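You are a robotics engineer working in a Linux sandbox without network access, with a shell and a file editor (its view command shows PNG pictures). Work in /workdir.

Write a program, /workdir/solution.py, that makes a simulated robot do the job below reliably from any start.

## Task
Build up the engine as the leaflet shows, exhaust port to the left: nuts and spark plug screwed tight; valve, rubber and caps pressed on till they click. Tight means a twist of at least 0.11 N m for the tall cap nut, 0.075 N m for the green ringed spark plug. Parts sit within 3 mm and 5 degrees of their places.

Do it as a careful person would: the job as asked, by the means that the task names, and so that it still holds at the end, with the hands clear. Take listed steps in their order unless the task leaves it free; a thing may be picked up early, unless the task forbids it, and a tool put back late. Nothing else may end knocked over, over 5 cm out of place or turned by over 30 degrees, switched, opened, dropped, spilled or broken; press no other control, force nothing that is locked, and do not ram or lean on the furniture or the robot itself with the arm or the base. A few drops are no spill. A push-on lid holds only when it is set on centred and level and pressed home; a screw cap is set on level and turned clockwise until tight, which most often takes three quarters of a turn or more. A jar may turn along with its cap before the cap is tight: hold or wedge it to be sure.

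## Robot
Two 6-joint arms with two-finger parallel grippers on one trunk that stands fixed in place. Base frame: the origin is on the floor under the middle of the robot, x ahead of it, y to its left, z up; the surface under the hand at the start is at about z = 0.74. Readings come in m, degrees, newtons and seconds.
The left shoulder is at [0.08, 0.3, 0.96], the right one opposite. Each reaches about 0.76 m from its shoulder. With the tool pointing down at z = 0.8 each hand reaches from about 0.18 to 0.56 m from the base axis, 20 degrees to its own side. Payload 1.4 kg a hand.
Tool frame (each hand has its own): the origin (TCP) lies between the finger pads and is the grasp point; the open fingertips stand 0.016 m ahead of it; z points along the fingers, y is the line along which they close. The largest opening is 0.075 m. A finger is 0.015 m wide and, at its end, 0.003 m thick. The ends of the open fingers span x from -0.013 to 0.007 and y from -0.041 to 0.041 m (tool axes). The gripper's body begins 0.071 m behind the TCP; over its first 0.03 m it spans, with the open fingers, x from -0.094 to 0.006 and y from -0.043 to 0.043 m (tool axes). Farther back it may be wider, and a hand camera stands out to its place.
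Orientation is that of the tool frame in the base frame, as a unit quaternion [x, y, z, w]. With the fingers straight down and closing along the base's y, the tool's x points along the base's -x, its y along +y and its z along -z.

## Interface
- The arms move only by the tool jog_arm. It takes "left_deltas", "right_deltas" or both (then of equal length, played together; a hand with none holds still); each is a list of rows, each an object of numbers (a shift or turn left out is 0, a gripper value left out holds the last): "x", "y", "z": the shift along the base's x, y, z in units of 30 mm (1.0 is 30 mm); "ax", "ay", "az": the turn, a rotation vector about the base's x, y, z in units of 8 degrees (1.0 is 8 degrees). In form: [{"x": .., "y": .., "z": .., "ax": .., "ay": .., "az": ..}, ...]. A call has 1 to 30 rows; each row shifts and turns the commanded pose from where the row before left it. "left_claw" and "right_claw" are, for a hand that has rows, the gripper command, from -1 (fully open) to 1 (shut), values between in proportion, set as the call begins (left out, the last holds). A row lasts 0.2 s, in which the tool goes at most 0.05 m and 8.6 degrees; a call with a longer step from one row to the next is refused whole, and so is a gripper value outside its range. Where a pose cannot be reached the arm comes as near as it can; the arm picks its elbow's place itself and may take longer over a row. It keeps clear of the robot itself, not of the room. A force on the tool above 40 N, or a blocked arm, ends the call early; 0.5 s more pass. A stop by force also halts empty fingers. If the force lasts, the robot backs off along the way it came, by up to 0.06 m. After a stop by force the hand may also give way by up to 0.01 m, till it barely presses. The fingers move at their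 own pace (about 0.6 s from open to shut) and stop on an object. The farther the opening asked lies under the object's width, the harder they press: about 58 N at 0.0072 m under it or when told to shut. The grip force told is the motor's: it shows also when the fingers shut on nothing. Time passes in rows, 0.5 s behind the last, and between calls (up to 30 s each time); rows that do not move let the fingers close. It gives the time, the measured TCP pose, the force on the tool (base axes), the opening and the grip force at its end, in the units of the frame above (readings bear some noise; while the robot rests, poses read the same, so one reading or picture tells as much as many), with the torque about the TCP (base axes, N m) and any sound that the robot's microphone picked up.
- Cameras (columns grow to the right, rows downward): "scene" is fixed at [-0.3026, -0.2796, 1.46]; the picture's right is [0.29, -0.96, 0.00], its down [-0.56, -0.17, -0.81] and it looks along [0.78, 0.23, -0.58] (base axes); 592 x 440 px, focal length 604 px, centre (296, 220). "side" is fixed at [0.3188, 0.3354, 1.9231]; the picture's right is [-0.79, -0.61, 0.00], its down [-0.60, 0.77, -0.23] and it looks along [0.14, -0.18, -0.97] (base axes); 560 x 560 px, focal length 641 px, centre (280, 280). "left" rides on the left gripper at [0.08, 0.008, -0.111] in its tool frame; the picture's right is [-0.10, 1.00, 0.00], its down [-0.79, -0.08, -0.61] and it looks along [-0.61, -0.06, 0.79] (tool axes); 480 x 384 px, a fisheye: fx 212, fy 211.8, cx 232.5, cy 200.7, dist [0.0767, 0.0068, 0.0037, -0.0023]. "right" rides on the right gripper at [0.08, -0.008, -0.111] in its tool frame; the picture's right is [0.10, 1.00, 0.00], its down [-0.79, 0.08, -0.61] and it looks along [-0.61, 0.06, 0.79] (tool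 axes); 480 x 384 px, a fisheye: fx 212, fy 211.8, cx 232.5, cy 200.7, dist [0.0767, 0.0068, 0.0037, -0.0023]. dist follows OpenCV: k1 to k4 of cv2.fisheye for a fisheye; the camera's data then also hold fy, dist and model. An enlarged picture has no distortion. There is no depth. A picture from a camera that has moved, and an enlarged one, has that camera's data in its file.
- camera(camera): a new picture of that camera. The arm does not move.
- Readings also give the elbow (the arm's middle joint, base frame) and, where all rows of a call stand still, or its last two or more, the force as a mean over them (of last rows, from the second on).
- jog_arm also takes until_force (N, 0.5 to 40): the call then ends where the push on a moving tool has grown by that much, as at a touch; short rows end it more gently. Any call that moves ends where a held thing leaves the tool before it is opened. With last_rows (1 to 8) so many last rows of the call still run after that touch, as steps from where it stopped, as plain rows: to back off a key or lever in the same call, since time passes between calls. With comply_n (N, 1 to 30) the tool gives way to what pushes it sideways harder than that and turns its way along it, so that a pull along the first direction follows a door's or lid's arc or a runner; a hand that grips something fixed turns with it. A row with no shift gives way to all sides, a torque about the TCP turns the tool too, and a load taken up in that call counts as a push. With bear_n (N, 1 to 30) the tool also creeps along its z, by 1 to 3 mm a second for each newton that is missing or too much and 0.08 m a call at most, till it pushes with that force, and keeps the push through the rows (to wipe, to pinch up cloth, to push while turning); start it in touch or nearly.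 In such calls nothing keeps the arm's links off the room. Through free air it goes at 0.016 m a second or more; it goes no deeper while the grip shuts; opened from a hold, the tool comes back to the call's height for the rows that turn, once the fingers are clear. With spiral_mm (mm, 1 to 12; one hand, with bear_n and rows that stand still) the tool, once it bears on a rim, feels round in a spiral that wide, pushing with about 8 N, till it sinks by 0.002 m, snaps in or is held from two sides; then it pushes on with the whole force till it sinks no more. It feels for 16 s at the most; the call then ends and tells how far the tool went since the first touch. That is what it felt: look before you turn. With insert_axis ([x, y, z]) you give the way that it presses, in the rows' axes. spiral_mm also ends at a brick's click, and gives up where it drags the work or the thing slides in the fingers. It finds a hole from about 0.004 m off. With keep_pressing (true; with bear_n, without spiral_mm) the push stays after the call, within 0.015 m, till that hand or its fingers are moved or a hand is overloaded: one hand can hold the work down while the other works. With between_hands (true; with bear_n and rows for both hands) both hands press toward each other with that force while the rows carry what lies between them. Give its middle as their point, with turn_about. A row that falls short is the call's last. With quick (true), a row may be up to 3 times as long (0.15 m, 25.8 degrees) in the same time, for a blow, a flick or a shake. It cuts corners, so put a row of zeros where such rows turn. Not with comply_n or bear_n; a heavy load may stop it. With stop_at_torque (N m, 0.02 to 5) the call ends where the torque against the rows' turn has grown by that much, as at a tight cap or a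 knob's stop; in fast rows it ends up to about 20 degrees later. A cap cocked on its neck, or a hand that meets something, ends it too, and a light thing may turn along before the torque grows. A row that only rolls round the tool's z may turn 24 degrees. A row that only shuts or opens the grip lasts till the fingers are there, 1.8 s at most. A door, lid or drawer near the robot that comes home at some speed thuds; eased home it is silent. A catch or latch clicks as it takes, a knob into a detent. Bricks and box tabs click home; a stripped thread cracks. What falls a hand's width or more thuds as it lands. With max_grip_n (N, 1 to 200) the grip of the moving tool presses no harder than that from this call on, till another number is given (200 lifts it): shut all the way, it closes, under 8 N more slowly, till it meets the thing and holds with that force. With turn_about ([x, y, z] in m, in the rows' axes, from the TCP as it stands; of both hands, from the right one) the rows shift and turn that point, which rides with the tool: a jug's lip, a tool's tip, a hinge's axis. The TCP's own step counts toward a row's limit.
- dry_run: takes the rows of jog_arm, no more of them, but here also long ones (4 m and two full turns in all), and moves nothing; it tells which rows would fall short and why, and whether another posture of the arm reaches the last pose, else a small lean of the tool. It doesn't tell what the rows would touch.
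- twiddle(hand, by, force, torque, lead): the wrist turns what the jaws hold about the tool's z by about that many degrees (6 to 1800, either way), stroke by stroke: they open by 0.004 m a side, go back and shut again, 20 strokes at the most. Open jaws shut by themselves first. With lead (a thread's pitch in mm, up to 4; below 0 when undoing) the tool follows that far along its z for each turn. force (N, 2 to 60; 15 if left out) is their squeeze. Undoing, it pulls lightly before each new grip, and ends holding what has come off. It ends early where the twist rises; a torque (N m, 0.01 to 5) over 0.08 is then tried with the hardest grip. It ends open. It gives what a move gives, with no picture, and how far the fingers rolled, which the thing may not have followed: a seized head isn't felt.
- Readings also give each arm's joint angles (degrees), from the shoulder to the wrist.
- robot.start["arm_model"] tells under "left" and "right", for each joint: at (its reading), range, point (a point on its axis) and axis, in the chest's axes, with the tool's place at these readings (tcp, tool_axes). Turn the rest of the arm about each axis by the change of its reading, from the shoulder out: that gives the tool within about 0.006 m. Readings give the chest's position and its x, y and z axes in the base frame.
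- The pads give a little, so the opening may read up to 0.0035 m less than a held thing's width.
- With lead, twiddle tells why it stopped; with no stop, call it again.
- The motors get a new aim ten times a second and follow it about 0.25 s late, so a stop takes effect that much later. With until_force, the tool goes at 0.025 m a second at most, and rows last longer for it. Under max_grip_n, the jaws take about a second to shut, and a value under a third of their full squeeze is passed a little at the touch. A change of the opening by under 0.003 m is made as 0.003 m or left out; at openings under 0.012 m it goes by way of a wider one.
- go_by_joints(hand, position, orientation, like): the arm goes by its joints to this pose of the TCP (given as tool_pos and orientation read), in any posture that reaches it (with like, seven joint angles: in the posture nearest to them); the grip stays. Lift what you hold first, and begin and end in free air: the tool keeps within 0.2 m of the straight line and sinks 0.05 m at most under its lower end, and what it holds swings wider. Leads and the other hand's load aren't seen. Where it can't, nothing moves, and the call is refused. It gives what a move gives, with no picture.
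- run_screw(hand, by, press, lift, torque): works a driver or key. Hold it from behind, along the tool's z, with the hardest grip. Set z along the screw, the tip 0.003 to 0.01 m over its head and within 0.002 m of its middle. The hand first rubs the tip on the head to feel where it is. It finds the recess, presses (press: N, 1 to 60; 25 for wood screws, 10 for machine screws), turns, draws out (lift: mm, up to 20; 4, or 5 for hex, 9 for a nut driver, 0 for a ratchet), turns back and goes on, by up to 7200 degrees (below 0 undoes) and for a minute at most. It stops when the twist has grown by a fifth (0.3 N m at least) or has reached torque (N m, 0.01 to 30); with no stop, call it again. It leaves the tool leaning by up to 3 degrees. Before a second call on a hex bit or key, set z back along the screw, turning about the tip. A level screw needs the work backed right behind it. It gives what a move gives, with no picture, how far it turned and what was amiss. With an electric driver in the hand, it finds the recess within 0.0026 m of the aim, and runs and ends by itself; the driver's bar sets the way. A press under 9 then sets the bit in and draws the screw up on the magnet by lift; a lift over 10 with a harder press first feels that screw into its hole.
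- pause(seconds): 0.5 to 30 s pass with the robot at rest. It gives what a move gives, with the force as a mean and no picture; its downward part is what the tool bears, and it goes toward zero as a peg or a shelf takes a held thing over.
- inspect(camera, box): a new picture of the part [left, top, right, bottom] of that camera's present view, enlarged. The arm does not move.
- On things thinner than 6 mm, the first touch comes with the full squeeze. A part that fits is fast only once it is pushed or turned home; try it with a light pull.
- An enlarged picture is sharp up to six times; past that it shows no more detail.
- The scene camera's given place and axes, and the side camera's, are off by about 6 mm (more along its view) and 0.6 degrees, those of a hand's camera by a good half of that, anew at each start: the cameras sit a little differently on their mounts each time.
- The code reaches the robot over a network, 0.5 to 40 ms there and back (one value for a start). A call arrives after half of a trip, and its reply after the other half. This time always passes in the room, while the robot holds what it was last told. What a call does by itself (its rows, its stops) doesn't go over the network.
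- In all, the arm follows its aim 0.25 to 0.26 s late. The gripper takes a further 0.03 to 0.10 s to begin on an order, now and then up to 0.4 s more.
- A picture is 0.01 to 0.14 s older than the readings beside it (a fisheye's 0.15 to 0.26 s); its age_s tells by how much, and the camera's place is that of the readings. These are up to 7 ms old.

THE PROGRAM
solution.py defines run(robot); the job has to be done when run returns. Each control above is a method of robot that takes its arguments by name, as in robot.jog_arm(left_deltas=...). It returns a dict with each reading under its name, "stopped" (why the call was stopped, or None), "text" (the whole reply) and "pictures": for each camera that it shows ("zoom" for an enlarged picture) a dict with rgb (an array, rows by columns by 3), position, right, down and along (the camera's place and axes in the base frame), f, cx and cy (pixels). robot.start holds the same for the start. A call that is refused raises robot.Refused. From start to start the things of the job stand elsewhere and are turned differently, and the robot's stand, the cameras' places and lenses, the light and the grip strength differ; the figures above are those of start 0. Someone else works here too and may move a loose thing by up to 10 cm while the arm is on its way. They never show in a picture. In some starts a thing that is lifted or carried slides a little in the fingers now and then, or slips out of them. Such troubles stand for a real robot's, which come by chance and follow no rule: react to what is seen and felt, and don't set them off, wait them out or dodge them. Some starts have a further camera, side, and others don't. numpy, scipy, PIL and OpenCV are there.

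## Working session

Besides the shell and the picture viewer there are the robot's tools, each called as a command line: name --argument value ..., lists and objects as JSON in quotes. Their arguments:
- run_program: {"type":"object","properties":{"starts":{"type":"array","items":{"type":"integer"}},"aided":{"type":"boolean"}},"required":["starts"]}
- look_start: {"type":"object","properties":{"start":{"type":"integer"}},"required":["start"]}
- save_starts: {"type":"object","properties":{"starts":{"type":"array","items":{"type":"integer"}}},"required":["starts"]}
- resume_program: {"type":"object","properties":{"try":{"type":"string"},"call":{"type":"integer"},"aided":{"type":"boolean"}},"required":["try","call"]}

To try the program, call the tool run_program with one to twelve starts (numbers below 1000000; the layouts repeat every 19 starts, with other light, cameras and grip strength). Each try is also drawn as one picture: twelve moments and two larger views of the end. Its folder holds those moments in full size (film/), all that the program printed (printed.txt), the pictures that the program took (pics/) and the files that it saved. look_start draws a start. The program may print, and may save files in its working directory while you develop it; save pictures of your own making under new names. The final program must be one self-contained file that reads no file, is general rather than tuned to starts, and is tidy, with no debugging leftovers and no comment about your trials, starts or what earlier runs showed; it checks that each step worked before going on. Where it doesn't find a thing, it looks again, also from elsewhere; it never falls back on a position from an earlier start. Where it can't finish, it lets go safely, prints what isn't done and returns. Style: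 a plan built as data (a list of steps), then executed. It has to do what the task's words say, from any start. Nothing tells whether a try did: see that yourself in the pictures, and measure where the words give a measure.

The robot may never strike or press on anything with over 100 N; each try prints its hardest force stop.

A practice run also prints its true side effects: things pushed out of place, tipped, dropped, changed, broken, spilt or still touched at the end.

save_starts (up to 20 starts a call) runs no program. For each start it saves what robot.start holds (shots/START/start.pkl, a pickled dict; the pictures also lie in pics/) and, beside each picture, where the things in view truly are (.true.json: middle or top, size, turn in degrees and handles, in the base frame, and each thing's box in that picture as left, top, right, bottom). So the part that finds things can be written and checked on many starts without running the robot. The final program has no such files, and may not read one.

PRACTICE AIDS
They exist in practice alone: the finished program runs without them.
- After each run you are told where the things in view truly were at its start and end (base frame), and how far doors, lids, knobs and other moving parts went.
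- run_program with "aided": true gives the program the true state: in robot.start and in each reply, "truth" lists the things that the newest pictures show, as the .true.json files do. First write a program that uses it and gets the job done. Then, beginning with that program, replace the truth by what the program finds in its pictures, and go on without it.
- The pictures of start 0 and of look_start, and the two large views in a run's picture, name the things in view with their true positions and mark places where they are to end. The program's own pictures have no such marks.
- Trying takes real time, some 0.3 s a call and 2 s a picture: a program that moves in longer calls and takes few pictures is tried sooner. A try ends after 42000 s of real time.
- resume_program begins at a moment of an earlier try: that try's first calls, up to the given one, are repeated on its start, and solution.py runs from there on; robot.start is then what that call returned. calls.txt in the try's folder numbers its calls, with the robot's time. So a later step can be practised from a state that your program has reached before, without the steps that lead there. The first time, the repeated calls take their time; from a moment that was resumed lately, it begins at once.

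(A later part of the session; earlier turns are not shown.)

```bash
cd /workdir; cat src/e_arm.py
```

```text
# ---------------------------------------------------------------- the room and the arms

class Body(Frame):
    """A thing with a shape and a pose."""

    def __init__(self, name, shape, T, parent=None, halo=-0.25 * MM):
        super().__init__(T, parent, shape)
        self.name, self.halo = name, halo

    def centre(self):
        return apply(self.world(), self.shape.middle)


def trunk_shape():
    s = Shape(10)
    s.box((-250, -431, 785), (150, 431, 850), "black")
    for side in (1, -1):
        s.lathe([(54, 850), (54, 1015)], "black", at(60, side * 300))
    s.box((-160, -50, 895), (-30, 50, 1500), "black")
    return s.finish()


class Room:
    """Everything that stands on or by the bench."""

    def __init__(self):
        self.trunk = Body("trunk", trunk_shape(), np.eye(4))
        self.bodies = []
        self.engine = None
        self.walls = np.zeros((0, 4))

    def clearance(self, balls, skip=(), table=True):
        """The least gap between the balls (rows of x, y, z and radius) and the things."""
        balls = balls.reshape(-1, 4)
        least = (balls[:, 2] - balls[:, 3]).min() - TABLE if table else 1.0
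        for wall in self.walls:
            least = min(least, (balls[:, :3] @ wall[:3] + wall[3] - balls[:, 3]).min())
        low, high = (balls[:, :3] - balls[:, 3:]).min(0), (balls[:, :3] + balls[:, 3:]).max(0)
        for body in self.bodies:
            centre = body.centre()
            if body not in skip and norm(centre - np.clip(centre, low, high)) < body.shape.radius + 0.04:
                least = min(least, body.shape.gap(apply(inv(body.world()), balls[:, :3]), balls[:, 3]))
        return least

    def touching(self, balls, skip):
        """For each set of balls: whether any of them is inside a thing."""
        hit = np.zeros(len(balls), bool)
        for body in self.bodies + [self.trunk]:
            near = np.linalg.norm(balls[:, 0, :3] - body.centre(), axis=1) < body.shape.radius + 0.22
            for chunk in np.array_split(np.flatnonzero(near & ~hit & (body not in skip)), len(balls) // 300 + 1):
                points, radii = apply(inv(body.world()), balls[chunk, :, :3]), balls[chunk, :, 3]
                inside = np.linalg.norm(points - np.clip(points, body.shape.low, body.shape.high), axis=2) <= radii
                inside[inside] = body.shape.distance(points[inside]) < radii[inside]
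                hit[chunk] = inside.any(1)
        return hit

    def floor(self, points):
        """The height of what there is to rest on under each point."""
        heights = np.full(points.shape[:-1], TABLE)
        for body in self.bodies:
            if body.shape.floors:
                local = apply(inv(body.world()), points)
                for x, y, wide, deep, top in body.shape.floors:
                    heights[(np.abs(local[..., 0] - x) < wide) & (np.abs(local[..., 1] - y) < deep)] = TABLE + top
        return heights

    def dropped(self, shape, T):
        """A pose, lowered or raised till the shape rests on something."""
        points = apply(T, shape.skin[:, :3])
        return shifted(T, Z * (self.floor(points) - points[:, 2]).max())


def carried(poses, balls):
    """Balls given in a frame, at each of its poses."""
    points = balls[:, :3] @ np.swapaxes(poses[..., :3, :3], -1, -2) + poses[..., None, :3, 3]
    return np.concatenate([points, np.broadcast_to(balls[:, 3:], points.shape[:-1] + (1,))], -1)


def hand_balls(opening):
    """Balls that cover the hand; those far from the fingertips are padded, since their place is less sure."""
    finger = FINGER_BALLS + [0, opening / 2, 0, 0]
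    balls = np.vstack([finger, finger * [1, -1, 1, 1], PALM_BALLS])
    balls[:, 3] += 0.03 * np.maximum(np.linalg.norm(balls[:, :3] * [1, 0, 1], axis=1) - 0.02, 0)
    return balls


def stance(yaw, pitch, roll=0.0):
    """Tool orientations that lean from straight down towards a heading, then roll about the fingers."""
    return turns(2, yaw) @ turns(1, -pitch) @ DOWN @ turns(2, roll)


def poses_of(positions, matrices):
    T = np.zeros(np.broadcast_shapes(np.shape(positions)[:-1], np.shape(matrices)[:-2]) + (4, 4))
    T[..., :3, :3], T[..., :3, 3], T[..., 3, 3] = matrices, positions, 1
    return T


FOLDED = np.radians([0, -52, 130, 58, 90, 0])
ROOM_TO_LIMITS = 4 * DEG
MOST_OPEN = 0.075
JOINT_COST = np.array([1.5, 1.0, 1.0, 0.6, 0.6, 0.4])
UNLOADED = np.array([True, False, False, False, True, True])
JITTER = np.array([0.08, 0.13, 0.17, 0.2, 0.2, 0.3]) * DEG
STIFFNESS = np.array([80.0, 80.0, 80.0, 10.0, 10.0, 10.0])


class Arm:
    """One arm with its hand and camera. Poses are the true ones, as far as they are known."""

    def __init__(self, robot, side, room):
        self.robot, self.side, self.room = robot, side, room
        self.linkage = Linkage(robot.start, side)
        self.lens = robot.start["pictures"][side]
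        self.other = self.load = self.command = None
        self.gripped = 0.0
        self.fix, self.fixed_at = np.eye(4), FOLDED
        self.q, self.slack = FOLDED, np.zeros(6)
        self.adrift, self.boost, self.clicks, self.bench = False, np.full(6, 1.1), 0, None
        self.droop, self.drag, self.lessons = np.radians([0, -0.3, 0, 0, 0, 0]), np.zeros(6), np.zeros(6)
        self.read(robot.start)
        axes = rot(rotvec(np.c_[self.lens["right"], self.lens["down"], self.lens["along"]]))
        self.mount = inv(self.told) @ pose(self.lens["position"], axes)

    # ---- readings

    def read(self, reply):
        self.reply = reply
        self.told = pose(reply[self.side + "_tool_pos"], Rotation.from_quat(reply[self.side + "_orientation"]).as_matrix())
        before, self.q = self.q, self.linkage.angles(reply[self.side + "_joint angles"], self.told[:3, 3])
        self.opening = float(reply[self.side + "_opening"])
        if self.command is None:
            self.command = self.q
        self.aim = self.command - self.burden(self.q)
        lead = self.aim - self.q
        loose = np.where(np.abs(lead) > 0.15 * DEG, np.sign(lead), self.slack + (self.q - before) / (0.16 * DEG))
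        self.slack = np.clip(np.where(UNLOADED, loose, lead / self.friction(self.q)), -1, 1)
        self.hand = Frame(self.correction(self.q) @ self.modelled())
        self.fingers = [Body("finger", shape, pose((0, side * self.opening / 2, 0)), self.hand, 0.6 * MM)
                        for side, shape in FINGERS.items()]
        self.palm = Body("palm", PALM, np.eye(4), self.hand, 3 * MM)
        if self.load is not None:
            self.load.parent = self.hand

    def modelled(self):
        return self.linkage.true(self.q, self.slack)[2]

    def correction(self, q):
        """What the last sighting of the engine added to the model; it fades away from that posture."""
        share = math.exp(-(norm(q - self.fixed_at) / 0.6) ** 2)
        anchor = self.linkage.links(self.fixed_at)[2]
        return blend(anchor, self.fix @ anchor, share) @ inv(anchor)

    def learn(self):
        """Keep what a fit has found of the hand's pose."""
        self.fix, self.fixed_at = self.hand.T @ inv(self.modelled()), self.q

    def postures(self, T):
        """The readings that give these poses of the hand, and the room left to the joints' limits."""
        middle = self.linkage.readings(T.reshape(-1, 4, 4)[-1])[0]
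        return self.linkage.readings(inv(self.correction(middle)) @ T)

    def friction(self, q):
        """How far the command must be ahead of each joint to keep it moving."""
        load = np.abs(self.linkage.weight(q))
        return (np.array([0.35, 0.35, 0.6, 1.0, 0.95, 0.74]) + load * [0, 0.12, 0.08, 0.25, 0, 0]) * DEG + self.drag

    def burden(self, q):
        """How far the command must be ahead of each joint to carry the arm and its load."""
        if self.load is None:
            return self.droop
        points, axes, T = self.linkage.links(q)
        centre = (T @ np.r_[apply(self.load.T, self.load.shape.middle), 1])[..., None, :3]
        return self.droop + self.load.kind.weight * np.cross(axes, centre - points)[..., 2] / STIFFNESS

    # ---- keeping clear

    def limb_balls(self, q):
        points, axes, _ = self.linkage.true(q)
        back = unit(points[..., 2, :] - points[..., 3, :])
        knee = points[..., 2, :] + 0.055 * np.cross(axes[..., 2, :], back)
        spans = [(points[..., 1, :], points[..., 2, :], 5, 0.05), (knee, points[..., 3, :], 6, 0.045),
                 (points[..., 4, :], points[..., 4, :] - 0.06 * axes[..., 4, :], 3, 0.04)]
        return np.stack([np.concatenate([a + (b - a) * share, np.full(a.shape[:-1] + (1,), radius)], -1)
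                         for a, b, count, radius in spans for share in np.linspace(0, 1, count)], -2)

    def outline(self, q):
        """A few coarse balls for the whole arm."""
        hand = np.array([(-0.04, 0, -0.15, 0.04), (-0.07, 0, -0.07, 0.06), (-0.02, 0, -0.07, 0.06),
                         (-0.01, 0, -0.015, 0.045), (0.04, 0, -0.122, 0.025), (0.088, 0, -0.122, 0.025)])
        if self.load is not None:
            hand = np.vstack([hand, np.r_[apply(self.load.T, self.load.shape.middle), self.load.shape.radius]])
        return np.concatenate([self.limb_balls(q), carried(self.linkage.true(q)[2], hand)], -2)

    def apart(self, q, other_q):
        a, b = self.outline(q).reshape(-1, 1, 4), self.other.outline(other_q).reshape(1, -1, 4)
        return float((np.linalg.norm(a[..., :3] - b[..., :3], axis=2) - a[..., 3] - b[..., 3]).min())

    def clearance(self, q, opening=None, skip=(), table=True):
        """The least gap between the empty arm, in any of these postures, and the room or the trunk."""
        balls, limbs = hand_balls(self.opening if opening is None else opening), self.limb_balls(q)
        hand, told = carried(self.linkage.true(q)[2], balls), carried(self.linkage.links(q)[2], balls[:-6])
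        outer = np.concatenate([part for one in (hand, told) for part in (one[..., ::4, :], one[..., -len(PALM_BALLS):, :])]
                               + [limbs[..., 6:, :] + [0, 0, 0, 0.01]], -2).reshape(-1, 4)
        least = min(self.room.trunk.shape.gap(outer[:, :3], outer[:, 3]) - 0.008,
                    self.room.clearance(limbs[..., 3:, :], skip) - 0.006)
        return least if least < 0 else min(least, self.room.clearance(hand, skip, table))

    def free(self, path):
        """The least gap on a way through open space, the load and the other arm included."""
        skip = [self.load]
        least = min(self.apart(path, self.other.q) - 0.005, self.clearance(path, skip=skip))
        if self.load is not None and least > 0:
            load = carried(self.linkage.true(path)[2] @ self.load.T, self.load.shape.skin)
            outer = load.reshape(-1, 4)
            least = min(least, self.room.clearance(load, skip), self.room.trunk.shape.gap(outer[:, :3], outer[:, 3]))
        return least

    def divided(self, corners, shift, turn_by):
        """Postures along straight lines in joint space, close enough for the tool to move in such steps."""
        path = [corners[0][None]]
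        for a, b in zip(corners, corners[1:]):
            T = self.linkage.links(np.linspace(a, b, 9))[2]
            steps = np.array([gap(P, Q) for P, Q in zip(T, T[1:])])
            count = 8 * max(np.linalg.norm(steps[:, :3], axis=1).max() / shift,
                            np.linalg.norm(steps[:, 3:], axis=1).max() / turn_by)
            path.append(np.linspace(a, b, int(count) + 2)[1:])
        return np.vstack(path)

    def detours(self, start, goal):
        yield []
        for lift in (8, 16, 28):
            up = np.array([0, -lift, 0, lift / 2, 0, 0]) * DEG
            yield [(start + goal) / 2 + up]
            yield [start + up]
            yield [goal + up]
            yield [start + up, goal + up]
        yield [np.r_[q[0], FOLDED[1:]] for q in (start, goal)]
        chance = np.random.default_rng(0)
        for spread in np.linspace(0.1, 0.5, 60):
            up = np.array([0, -spread, 0, 0, 0, 0])
            yield [q + up + chance.normal(0, spread / 2, 6) for q in (start, goal)]

    def route(self, goal):
        """Corners in joint space of a free way to a posture."""
        ends = [min(self.free(q[None]), 0.02) - 0.003 for q in (self.q, goal)]
        limits = self.linkage.limits + [ROOM_TO_LIMITS, -ROOM_TO_LIMITS]
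        for detour in self.detours(self.q, goal):
            corners = [self.q] + [np.clip(q, np.maximum(limits[:, 0], [-2, -2, 0.5, -2, 0, -3]), limits[:, 1])
                                  for q in detour] + [goal]
            path = self.divided(corners, 0.02, 8 * DEG)
            if (self.free(path[:3]) > min(ends) and self.free(path[-3:]) > min(ends)
                    and (len(path) < 7 or self.free(path[3:-3]) > max(min(ends), 0.012))):
                return corners
        raise Trouble(f"the {self.side} arm finds no free way")

    # ---- moving

    def play(self, aims, **options):
        """Command these postures, one a row. Tells why the arm stopped early, if it did."""
        rows, last, aims = [], self.linkage.links(self.command)[2], np.asarray(aims)
        for T in self.linkage.links(aims + self.burden(aims))[2]:
            step = gap(last, T)
            count = int(max(norm(step[:3]) / 0.049, norm(step[3:]) / (8.5 * DEG))) + 1
            values = np.r_[step[:3] / 0.03, step[3:] / (8 * DEG)] / count
            for k in range(count):
                rows.append((dict(zip(("x", "y", "z", "ax", "ay", "az"), values.tolist())),
                             pose(last[:3, 3] + step[:3] * (k + 1) / count,
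                                  rot(step[3:] * (k + 1) / count) @ last[:3, :3])))
            last = T
        for first in range(0, len(rows), 30):
            part = rows[first:first + 30]
            try:
                reply = self.robot.jog_arm(**{self.side + "_deltas": [row for row, _ in part]}, **options)
            except self.robot.Refused as refusal:
                return str(refusal)
            self.clicks += any(sound in reply["text"].partition("heard")[2] for sound in ("snap", "click"))
            trouble = reply["stopped"] or ("out of reach" if "out of reach" in reply["text"] else None)
            self.command = None if trouble else self.linkage.solve(part[-1][1])[0]
            self.read(reply)
            if trouble:
                self.adrift = True
                return trouble
        return None

    def follow(self, path, rest=2, push=0.0, free=False, wait=0, **options):
        """Go along postures, with the command ahead of each joint by its friction and by a push."""
        path = np.vstack([self.q, path])
        leads, lead = [], np.clip((self.aim - self.q) / self.friction(self.q), -1, 1)
        for k in range(1, len(path)):
            ahead = path[min(k + 2, len(path) - 1)] - path[k - 1]
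            moving = np.minimum(np.abs(ahead) / (0.12 * DEG), 1) ** 2
            lead = moving * np.sign(ahead) + (1 - moving) * lead * 0.5
            leads.append(lead)
        aims = path[1:] + np.array(leads) * (self.friction(path[1:]) - self.linkage.errors[PLAY]) + push
        eased = [path[-1]] if self.load is not None and self.load.kind.weight else []
        trouble = self.play(np.vstack([self.q] * wait + [aims] + [aims[-1]] * rest + eased), **options)
        record('follow', self, path)
        if trouble:
            raise Trouble(f"the {self.side} arm was stopped: {trouble}")
        if free and rest > 1 and not eased:
            way = np.sign(path[-1] - path[-2]) * (np.abs(path[-1] - path[-2]) > 0.2 * DEG)
            self.lessons += np.abs(way)
            change = np.abs(way) * np.clip(self.q - path[-1], -DEG, DEG) * np.maximum(1 / (self.lessons + 6), 0.04)
            self.droop, self.drag = self.droop - change, np.maximum(self.drag - change * way, -0.25 * DEG)

    def travel(self, goal, rest=2):
        """Go through open space to a posture."""
        if self.adrift:
            self.anchor()
        speed = 0.04 if self.load is None else 0.032
        self.follow(self.divided(self.route(goal), speed, 8 * DEG)[1:], rest, free=True)
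        if np.abs(self.q - goal).max() > 6 * DEG:
            raise Trouble(f"the {self.side} arm did not get through")

    def anchor(self):
        """Set the command anew, since it is not known exactly after a stop."""
        try:
            reply = self.robot.go_by_joints(hand=self.side, position=self.told[:3, 3].tolist(),
                                            orientation=Rotation.from_matrix(self.told[:3, :3]).as_quat().tolist(),
                                            like=list(self.reply[self.side + "_joint angles"]))
        except self.robot.Refused:
            return
        self.command, self.adrift = self.q, False
        self.read(reply)

    def park(self):
        goal = FOLDED + [-5 * DEG, 0, 0, 0, 0, 0]
        if np.abs(self.q - goal).max() > 6 * DEG:
            self.travel(goal, rest=0)

    def retreat(self):
        """Lift the hand and its load till they are clear of things."""
        for _ in range(6):
            if self.free(self.q[None]) > 0.006:
                return
            goal = shifted(self.hand.T, 0.025 * (exit_way(self.hand.T) if self.load is None else Z))
            if self.postures(goal)[1] < 0:
                return
            self.glide(goal, step=0.008, rest=1)

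    def glide(self, goal, step=0.012, rest=2, free=False):
        """Go straight to a pose."""
        way = gap(self.hand.T, goal)
        count = int(max(norm(way[:3]) / step, norm(way[3:]) / (500 * step * DEG))) + 1
        path, room = self.postures(np.array([blend(self.hand.T, goal, (k + 1) / count) for k in range(count)]))
        if room.min() < -3 * DEG:
            raise Trouble(f"the {self.side} arm cannot reach")
        self.follow(path, rest, free=free)

    def sinking(self, point):
        """The way in which a point of the hand goes down when the shoulder alone turns."""
        return unit(self.linkage.jacobian(self.q, point)[:3, 1])

    def nudge_by(self, error, point, weights):
        """Make up for a small shift and turn of a point of the hand, by a short tug on the fewest joints."""
        J, error, options = weights @ self.linkage.jacobian(self.q, point), weights @ error, []
        for chosen in itertools.product((0, 1), repeat=6):
            step = np.linalg.solve((J * chosen).T @ (J * chosen) + 1e-4 * np.eye(6), (J * chosen).T @ error)
            options.append((norm(error - J @ step) ** 2 + norm(J * chosen * JITTER) ** 2, step))
        step = min(options[1:], key=lambda option: option[0])[1]
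        way, start, play = np.sign(step), self.q, self.linkage.errors[PLAY]
        link = start + play * self.slack
        end, friction = link + step - play * way, self.friction(start) * way
        tug, hold = (np.where(step, end + friction * share, self.aim) for share in (self.boost, 0.55))
        self.play([tug, tug, hold])
        share = (self.q + play * self.slack - link) / np.where(step, step, np.nan)
        trace('   step', step / DEG, 'share', share, 'boost', self.boost)
        self.boost = np.clip(self.boost * np.where(share < 0.45, 1.13, np.where(share > 1.6, 0.88, 1)), 0.7, 2.2)

    def settle(self, goal, tolerance=1.2 * MM, tries=4):
        """Bring the fingertips close to where a pose puts them."""
        weights = np.diag([1, 1, 1, 0.02, 0.02, 0.02])
        for _ in range(tries):
            error = gap(self.hand.T, goal)
            trace('settle', weights @ error * 1000)
            if norm(weights @ error) < tolerance:
                break
            self.nudge_by(error, self.hand.T[:3, 3], weights)

    def sink(self, point, depth):
        """Lower a point of the hand by turning the shoulder alone, which keeps it from straying sideways."""
        by = depth / -self.linkage.jacobian(self.q, point)[2, 1]
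        aims = np.tile(self.q + (self.aim - self.q) * 0.5, (6, 1))
        aims[:, 1] = self.q[1] + self.friction(self.q)[1] * 1.1 + by * np.array([0, 0.25, 0.5, 0.75, 1, 1])
        return self.play(aims)

    def leaning(self, force, point):
        """The lead of the command with which a point of the hand pushes with a force."""
        torque = self.linkage.jacobian(self.q, point)[:3].T @ force
        return torque / STIFFNESS

    def shake(self, point, radius, twist, force):
        """Stir a point of the hand round in small circles, and twist it to and fro, while it pushes down."""
        shares = np.abs(np.sin(np.linspace(0, math.pi, 22)[1:])) ** 0.5
        circles = [shifted(about(point, rot(Z * twist * share * math.sin(k * 0.6))) @ self.hand.T,
                           radius * share * compass(k * math.pi / 4)) for k, share in enumerate(shares)]
        self.follow(self.postures(np.array(circles))[0], rest=1, push=np.outer(shares, self.leaning(-force * Z, point)))

    def press(self, point, force):
        """Push a point of the hand down with a force, and ease off again."""
        if self.adrift:
            self.anchor()
        start, lead = self.q, self.leaning(-force * Z, point)
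        way = gap(*self.linkage.links(np.array([start, start + lead]))[2])
        shares = np.linspace(0, 1, min(int(max(norm(way[:3]) / 0.03, norm(way[3:]) / (6 * DEG))) + 2, 14))
        self.play(start + np.r_[shares[1:], 1, 1, shares[-2::-1]][:, None] * lead)

    def claw(self, opening, force=200):
        """The order to open or shut the fingers; they press with this force at the most."""
        return {self.side + "_claw": float(np.clip(1 - 2 * opening / MOST_OPEN, -1, 1)), "max_grip_n": force}

    def has_lost(self):
        return self.load is not None and self.opening < 0.4 * self.gripped

    def jaws(self, opening, force=200, rows=1):
        return self.play([self.aim] * rows, **self.claw(opening, force))

    # ---- seeing

    def box_round(self, centre, half):
        """The box of the fisheye picture whose enlargement covers a square, given as slopes off the axis."""
        lens = self.lens
        matrix = np.array([[lens["f"], 0, lens["cx"]], [0, lens.get("fy", lens["f"]), lens["cy"]], [0, 0, 1.0]])
        dist, size = np.array(lens["dist"], float), lens["rgb"].shape[1::-1]
        corners = np.array([[-1, -1], [1, -1], [1, 1], [-1, 1.0]])
        pixels = cv2.fisheye.distortPoints((centre + half * corners)[None], matrix, dist)[0]
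        box = np.array([max(pixels[0, 0], pixels[3, 0]), max(pixels[0, 1], pixels[1, 1]),
                        min(pixels[1, 0], pixels[2, 0]), min(pixels[2, 1], pixels[3, 1])])
        box[:2] = np.clip(box[:2], 0, np.array(size) - 20.0)
        box[2:] = np.clip(box[2:], box[:2] + 20, size)
        return box.tolist()

    def picture(self, point, radius):
        """An enlarged picture of the ball round a point."""
        local = apply(inv(self.hand.T @ self.mount), point)
        depth = max(local[2], 0.03)
        half = min(max(radius * norm(local) / depth ** 2, 0.17), 1.1)
        reply = self.robot.inspect(camera=self.side, box=self.box_round(np.clip(local[:2] / depth, -1.3, 1.3), half))
        view = View(reply["pictures"]["zoom"], Frame(self.mount, self.hand))
        view.arm, view.covers = self, self.fingers + [self.palm]
        view.limbs = np.vstack([self.limb_balls(self.q)[:11], self.other.outline(self.other.q)])
        return view

    def cover(self):
        """The arm as another camera sees it."""
        return self.fingers + [self.palm, Body("camera", CAMERA, np.eye(4), self.hand, 2 * MM)]

    def viewpoints(self, point, far, rise, want=None):
        """Postures from which the camera sees a point past the fingers, the most convenient first."""
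        outward = heading(point - self.linkage.foot)
        yaw, pitch, roll, distance = (a.ravel() for a in np.meshgrid(
            outward + np.arange(-180, 180, 15) * DEG, np.arange(90 - rise[1], 91 - rise[0], 8) * DEG,
            np.array([-70, -35, 0, 35, 70]) * DEG, np.linspace(*far, 4)))
        R = stance(yaw, pitch, roll)
        eyes = point - R[:, :, 2] * distance[:, None]
        R = R @ turns(1, np.array(11 * DEG))
        q, room = self.linkage.readings(poses_of(eyes - R @ self.mount[:3, 3], R))
        cost = np.linalg.norm((q - self.q) * JOINT_COST, axis=1) + 8 * (distance - far[0])
        if want is not None:
            cost += want(eyes)
        order = [k for k in np.argsort(cost) if room[k] > 2 * ROOM_TO_LIMITS]
        return q[order], eyes[order]

    def face(self, point, far=(0.2, 0.32), rise=(35, 90), want=None, sees=None, avoid=None):
        """Take the camera to where it sees a point. Tells whether there is such a place."""
        ways = 0
        for q, eye in itertools.islice(zip(*self.viewpoints(point, far, rise, want)), 400):
            if avoid is not None and self.apart(q, avoid) < 0.015:
                continue
            if (sees is None or sees(eye)) and self.free(q[None]) > 0.025:
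                try:
                    self.travel(q, rest=3)
                    return True
                except Trouble:
                    ways += 1
                    if ways > 2:
                        break
        return False
```

```bash
cd /workdir; cat src/c_vision.py
```

```text
# ---------------------------------------------------------------- fitting shapes to pictures

class Frame:
    """A pose within a parent frame, with what is known of it before a fit."""

    fuzz = 0.05  # by how many pixels its outline may seem too large or too small

    def __init__(self, T, parent=None, shape=None):
        self.T, self.parent, self.shape = T.copy(), parent, shape
        self.prior, self.info, self.spread = self.T, np.zeros((6, 6)), np.zeros((6, 6))

    def world(self):
        return self.T if self.parent is None else self.parent.world() @ self.T

    def chain(self):
        return [self] + ([] if self.parent is None else self.parent.chain())

    def doubt(self, shift, turn_by, axes=None):
        """Take the pose as known to these standard deviations, along its own axes or the given ones."""
        sigma = np.r_[np.broadcast_to(shift, 3), np.broadcast_to(turn_by, 3)]
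        R = np.eye(3) if axes is None else axes.T @ self.world()[:3, :3]
        both = np.kron(np.eye(2), R)
        self.prior, self.info = self.T.copy(), both.T @ np.diag(sigma ** -2.0) @ both
        return self


class View:
    """A pinhole picture, taken from a frame whose axes are right, down and along."""

    def __init__(self, picture, frame):
        self.rgb, self.frame = picture["rgb"], frame
        self.f, self.centre = float(picture["f"]), np.array([picture["cx"], picture["cy"]]) - 0.5
        self.size = np.array(self.rgb.shape[1::-1])
        self.soft = cv2.GaussianBlur(self.rgb.astype(np.float32), (0, 0), 0.7)
        self.maps, self.covers = {}, []

    def eye(self):
        return self.frame.world()[:3, 3]

    def project(self, points):
        p = apply(inv(self.frame.world()), points)
        return p[..., :2] / np.maximum(p[..., 2:], 1e-3) * self.f + self.centre

    def inside(self, pixels, border=3):
        return np.all((pixels >= border) & (pixels < self.size - 1 - border), axis=-1)

    def ray(self, pixels):
        flat = (np.asarray(pixels, float) - self.centre) / self.f
        return unit(np.concatenate([flat, np.ones_like(flat[..., :1])], -1)) @ self.frame.world()[:3, :3].T

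    def on_level(self, pixels, z):
        ray = self.ray(pixels)
        return self.eye() + ray * (z - self.eye()[2]) / np.minimum(ray[..., 2:], -1e-3)

    def pixel_size(self, point):
        return float(apply(inv(self.frame.world()), point)[2]) / self.f

    def normals(self, points, along):
        """Pixels of edge points, the normals there, and how squarely each edge is seen."""
        pixels = self.project(points)
        step = self.project(points + along * 1e-4) - pixels
        square = np.linalg.norm(np.cross(unit(points - self.eye()), along), axis=1)
        return pixels, unit(step) @ np.array([[0.0, 1], [-1, 0]]), square

    def steps(self, pixels, normals, reach):
        """The offsets and strengths of colour steps along each normal."""
        offsets = np.arange(-reach - 2, reach + 3, dtype=np.float32)
        profile = 0
        for side in (-1.2, 0, 1.2):
            centre = pixels + side * normals[:, ::-1] * [1, -1]
            grid = (centre[:, None] + offsets[None, :, None] * normals[:, None]).astype(np.float32)
            profile = profile + cv2.remap(self.soft, grid, None, cv2.INTER_LINEAR,
                                          borderMode=cv2.BORDER_REPLICATE) / 3
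        change = np.linalg.norm(profile[:, 2:] - profile[:, :-2], axis=2)
        before, peak, after = change[:, :-2], change[:, 1:-1], change[:, 2:]
        is_peak = (peak > before) & (peak >= after)
        exact = offsets[2:-2] + 0.5 * (after - before) / np.maximum(2 * peak - before - after, 1e-3) * is_peak
        contrast = np.maximum(peak - 2.5, 0) / (profile[:, 2:-2].mean(2) + 40)
        strength = is_peak * contrast / (contrast + 0.06)
        best = np.argsort(-strength, axis=1)[:, :6]
        return np.take_along_axis(exact, best, 1), np.take_along_axis(strength, best, 1)

    def edge_maps(self, shrink):
        """How strongly an edge of each of eight directions lies at or next to each pixel."""
        if shrink not in self.maps:
            small = cv2.resize(self.soft, None, fx=1 / shrink, fy=1 / shrink, interpolation=cv2.INTER_AREA)
            gx, gy = (cv2.Sobel(small, cv2.CV_32F, k, 1 - k) / 4 for k in (1, 0))
            xx, xy, yy = (np.einsum("ijk,ijk->ij", a, b) for a, b in ((gx, gx), (gx, gy), (gy, gy)))
            contrast = np.maximum(np.sqrt(xx + yy) - 3, 0) / (small.mean(2) + 40)
            strength = contrast / (contrast + 0.1) / (xx + yy + 1e-3) ** 3
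            maps = []
            for c, s in polygon(1.0, 16)[:8].astype(np.float32):
                response = strength * (c * c * xx + 2 * c * s * xy + s * s * yy) ** 3
                maps.append(cv2.GaussianBlur(response, (0, 0), 0.7))
            self.maps[shrink] = maps
        return self.maps[shrink]


def unhidden(eye, points, covers, owner=None):
    """Which of the points the covering bodies leave in sight."""
    seen = np.ones(len(points), bool)
    for body in covers:
        if not seen.any():
            break
        back = inv(body.world())
        grow = -0.25 * MM if body is owner else getattr(body, "halo", -0.25 * MM)
        seen[seen] = ~body.shape.hides(apply(back, eye), apply(back, points[seen]), grow)
    return seen


def past_balls(eye, points, balls):
    """Which of the points these balls (rows of x, y, z and radius) leave in sight."""
    rays, ways = unit(points - eye)[:, None], balls[:, :3] - eye
    along = np.maximum(np.sum(rays * ways, -1, keepdims=True), 0)
    return np.all(np.linalg.norm(ways - along * rays, axis=-1) > 1.3 * balls[:, 3], axis=1)


def visible(view, body, covers, most, border=4):
    """The edge points of a body that a view shows: their numbers, points and directions in its frame."""
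    T = body.world()
    points, along, exists = body.shape.outline(apply(inv(T), view.eye()))
    pixels, _, square = view.normals(apply(T, points), along @ T[:3, :3].T)
    keep = np.flatnonzero(exists & view.inside(pixels, border) & (square > 0.3))
    keep = keep[thinned(len(keep), 3 * most)]
    covers = [body] + [c for c in dict.fromkeys(view.covers + list(covers)) if c is not body]
    keep = keep[unhidden(view.eye(), apply(T, points[keep]), covers, body)]
    keep = keep[thinned(len(keep), most)]
    return keep, points[keep], along[keep]


def thinned(count, most):
    return np.sort(np.argsort(np.arange(count) * 0.618034 % 1)[:most])


class Trace:
    """The edges of one body in one view, with the colour steps found near them."""

    def __init__(self, view, body, covers, reach, most):
        self.view, self.body = view, body
        self.numbers, self.points, along = visible(view, body, covers, most)
        T = body.world()
        self.pixels, self.normals, _ = view.normals(apply(T, self.points), along @ T[:3, :3].T)
        self.offsets = self.strengths = np.zeros((0, 1))
        self.swell, self.outward, self.reach = 0.0, np.zeros(0), 4
        if len(self.points):
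            grain = view.pixel_size(apply(T, self.points.mean(0)))
            self.reach = int(np.clip(reach / max(grain, 1e-5), 4, 36))
            self.offsets, self.strengths = view.steps(self.pixels, self.normals, self.reach)
            spokes = self.pixels - self.pixels.mean(0)
            self.outward = np.sum(spokes * self.normals, 1) / (np.linalg.norm(spokes, axis=1).mean() + 1)

    def match(self, sigma):
        """The distance from each edge point to its likeliest step, and the belief in that step."""
        moved = np.sum((self.view.project(apply(self.body.world(), self.points)) - self.pixels) * self.normals, 1)
        errors = self.offsets - (moved + self.swell * self.outward)[:, None]
        belief = self.strengths * np.exp(-0.5 * (errors / sigma) ** 2)
        best = belief.argmax(1)[:, None]
        return np.take_along_axis(errors, best, 1)[:, 0], np.take_along_axis(belief, best, 1)[:, 0]

    def pull(self):
        """The world points, and how a shift of each moves its pixel along the normal."""
        world = apply(self.body.world(), self.points)
        camera = self.view.frame.world()
        p = apply(inv(camera), world)
        slope = np.c_[self.normals, -np.sum(self.normals * p[:, :2], 1) / p[:, 2]] * self.view.f / p[:, 2:]
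        return world, slope @ camera[:3, :3].T

    def jacobian(self, free):
        world, slope = self.pull()
        J = np.zeros((len(world), 6 * len(free)))
        for k, frame in enumerate(free):
            sign = (frame in self.body.chain()) - (frame in self.view.frame.chain())
            if sign:
                T = frame.world()
                J[:, 6 * k:6 * k + 6] = sign * np.c_[slope @ T[:3, :3], np.cross(world - T[:3, 3], slope) @ T[:3, :3]]
        return J


def fit(pairs, free, covers=(), reach=2.5 * MM, most=350):
    """Move the free frames till each (view, body) pair's edges lie on colour steps.

    Gives for each pair the share of its edge points that found a step, and how many there were."""
    size = 6 * len(free)
    for span, finest, shares in ((reach, 1.6, np.linspace(1, 0, 6)), (0, 0.8, (0.6, 0.4, 0.2, 0, 0))):
        traces = [Trace(view, body, covers, span, most) for view, body in pairs]
        for share in shares:
            total = np.diag(np.r_[np.zeros(size), [trace.body.fuzz ** -2 for trace in traces]])
            push = -total @ np.r_[np.zeros(size), [trace.swell for trace in traces]]
            for trace, column in zip(traces, np.eye(len(traces))):
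                if len(trace.points):
                    sigma = finest * (0.6 * trace.reach / finest) ** share
                    errors, belief = trace.match(sigma)
                    weight = belief / (belief + 0.25) / max(sigma, 1.0) ** 2 / (1 + len(errors) / 150)
                    J = np.hstack([trace.jacobian(free), np.outer(trace.outward, column)])
                    total += J.T @ (J * weight[:, None])
                    push += J.T @ (weight * errors)
            for k, frame in enumerate(free):
                own = slice(6 * k, 6 * k + 6)
                total[own, own] += frame.info
                push[own] -= frame.info @ between(frame.prior, frame.T)
            step = np.linalg.solve(total, push)
            for k, frame in enumerate(free):
                frame.T = nudge(frame.T, step[6 * k:6 * k + 6])
            for trace, change in zip(traces, step[size:]):
                trace.swell += change
    spread = np.linalg.inv(total)
    for k, frame in enumerate(free):
        frame.spread = spread[6 * k:6 * k + 6, 6 * k:6 * k + 6]
    return [(float(np.mean(np.minimum(t.match(1.2)[1] / 0.5, 1))) if len(t.points) else 0.0, len(t.points))
            for t in traces]


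def gather(layers, pixels, reach):
    """The mean of each pixel's layer round that pixel, for every shift up to reach."""
    total = np.zeros((2 * reach + 1,) * 2, np.float32)
    for layer, (u, v) in zip(layers, np.round(pixels).astype(int).tolist()):
        top, left = max(v - reach, 0), max(u - reach, 0)
        patch = layer[top:max(v + reach + 1, 0), left:max(u + reach + 1, 0)]
        top, left = top - v + reach, left - u + reach
        total[top:top + patch.shape[0], left:left + patch.shape[1]] += patch
    return total / max(len(pixels), 1)


def edge_scores(view, pixels, normals, shrink, reach):
    maps = view.edge_maps(shrink)
    direction = np.round(np.arctan2(normals[:, 1], normals[:, 0]) * 8 / math.pi).astype(int) % 8
    return gather([maps[d] for d in direction], (pixels + 0.5) / shrink - 0.5, reach)


def best_shift(scores, shrink):
    v, u = np.unravel_index(scores.argmax(), scores.shape)
    return float(scores[v, u]), (np.array([u, v]) - len(scores) // 2) * float(shrink)


def guesses(view, body, covers, motions, reach, shrink, keep=1, most=160):
    """Try world motions of a body, each with every small shift in the picture.

    Gives the best ones: the score, the motion, and the turn about the eye that makes the shift."""
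    found, T = [], body.world()
    _, points, along = visible(view, body, covers, most, border=-reach * shrink // 2)
    if len(points) < 8:
        return [(0.0, np.eye(4), np.eye(4))]
    for motion in motions:
        world = apply(motion @ T, points)
        pixels, normals, _ = view.normals(world, along @ (motion @ T)[:3, :3].T)
        score, shift = best_shift(edge_scores(view, pixels, normals, shrink, reach), shrink)
        middle = pixels.mean(0)
        found.append((score, motion, about(view.eye(), swing(view.ray(middle), view.ray(middle + shift)))))
    return sorted(found, key=lambda item: -item[0])[:keep]


def refind(view, body, covers, motions, slack, shift, turn_by, axes):
    """Fit a body that may be off by some slack, or by one of the motions. Gives its match and its edge count.

    Shift and turn_by are the doubts along the axes."""
    start, centre, results = body.T.copy(), body.centre(), []
    pixels = slack / view.pixel_size(centre)
    shrink = max(2, round(pixels / 20))
    for _, motion, glance in guesses(view, body, covers, motions, max(round(pixels / shrink), 2), shrink, keep=2):
        ray, way = unit(apply(glance @ motion, centre) - view.eye()), centre - view.eye()
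        far = np.sum((way @ axes) * (ray @ axes) / np.square(shift)) / np.sum(np.square(ray @ axes / shift))
        body.T = start
        move_frame(body, shifted(motion, view.eye() + far * ray - apply(motion, centre)))
        fit([(view, body)], [body.doubt(shift, turn_by, axes)], covers, reach=2 * MM + body.shape.radius / 20)
        results.append((fit([(view, body)], [body], covers, MM)[0], body.T.copy()))
    result, body.T = max(results, key=lambda item: item[0][0])
    return result


def move_frame(frame, motion):
    """Move a frame by a motion given in base axes."""
    frame.T = frame.T @ inv(frame.world()) @ motion @ frame.world()
```

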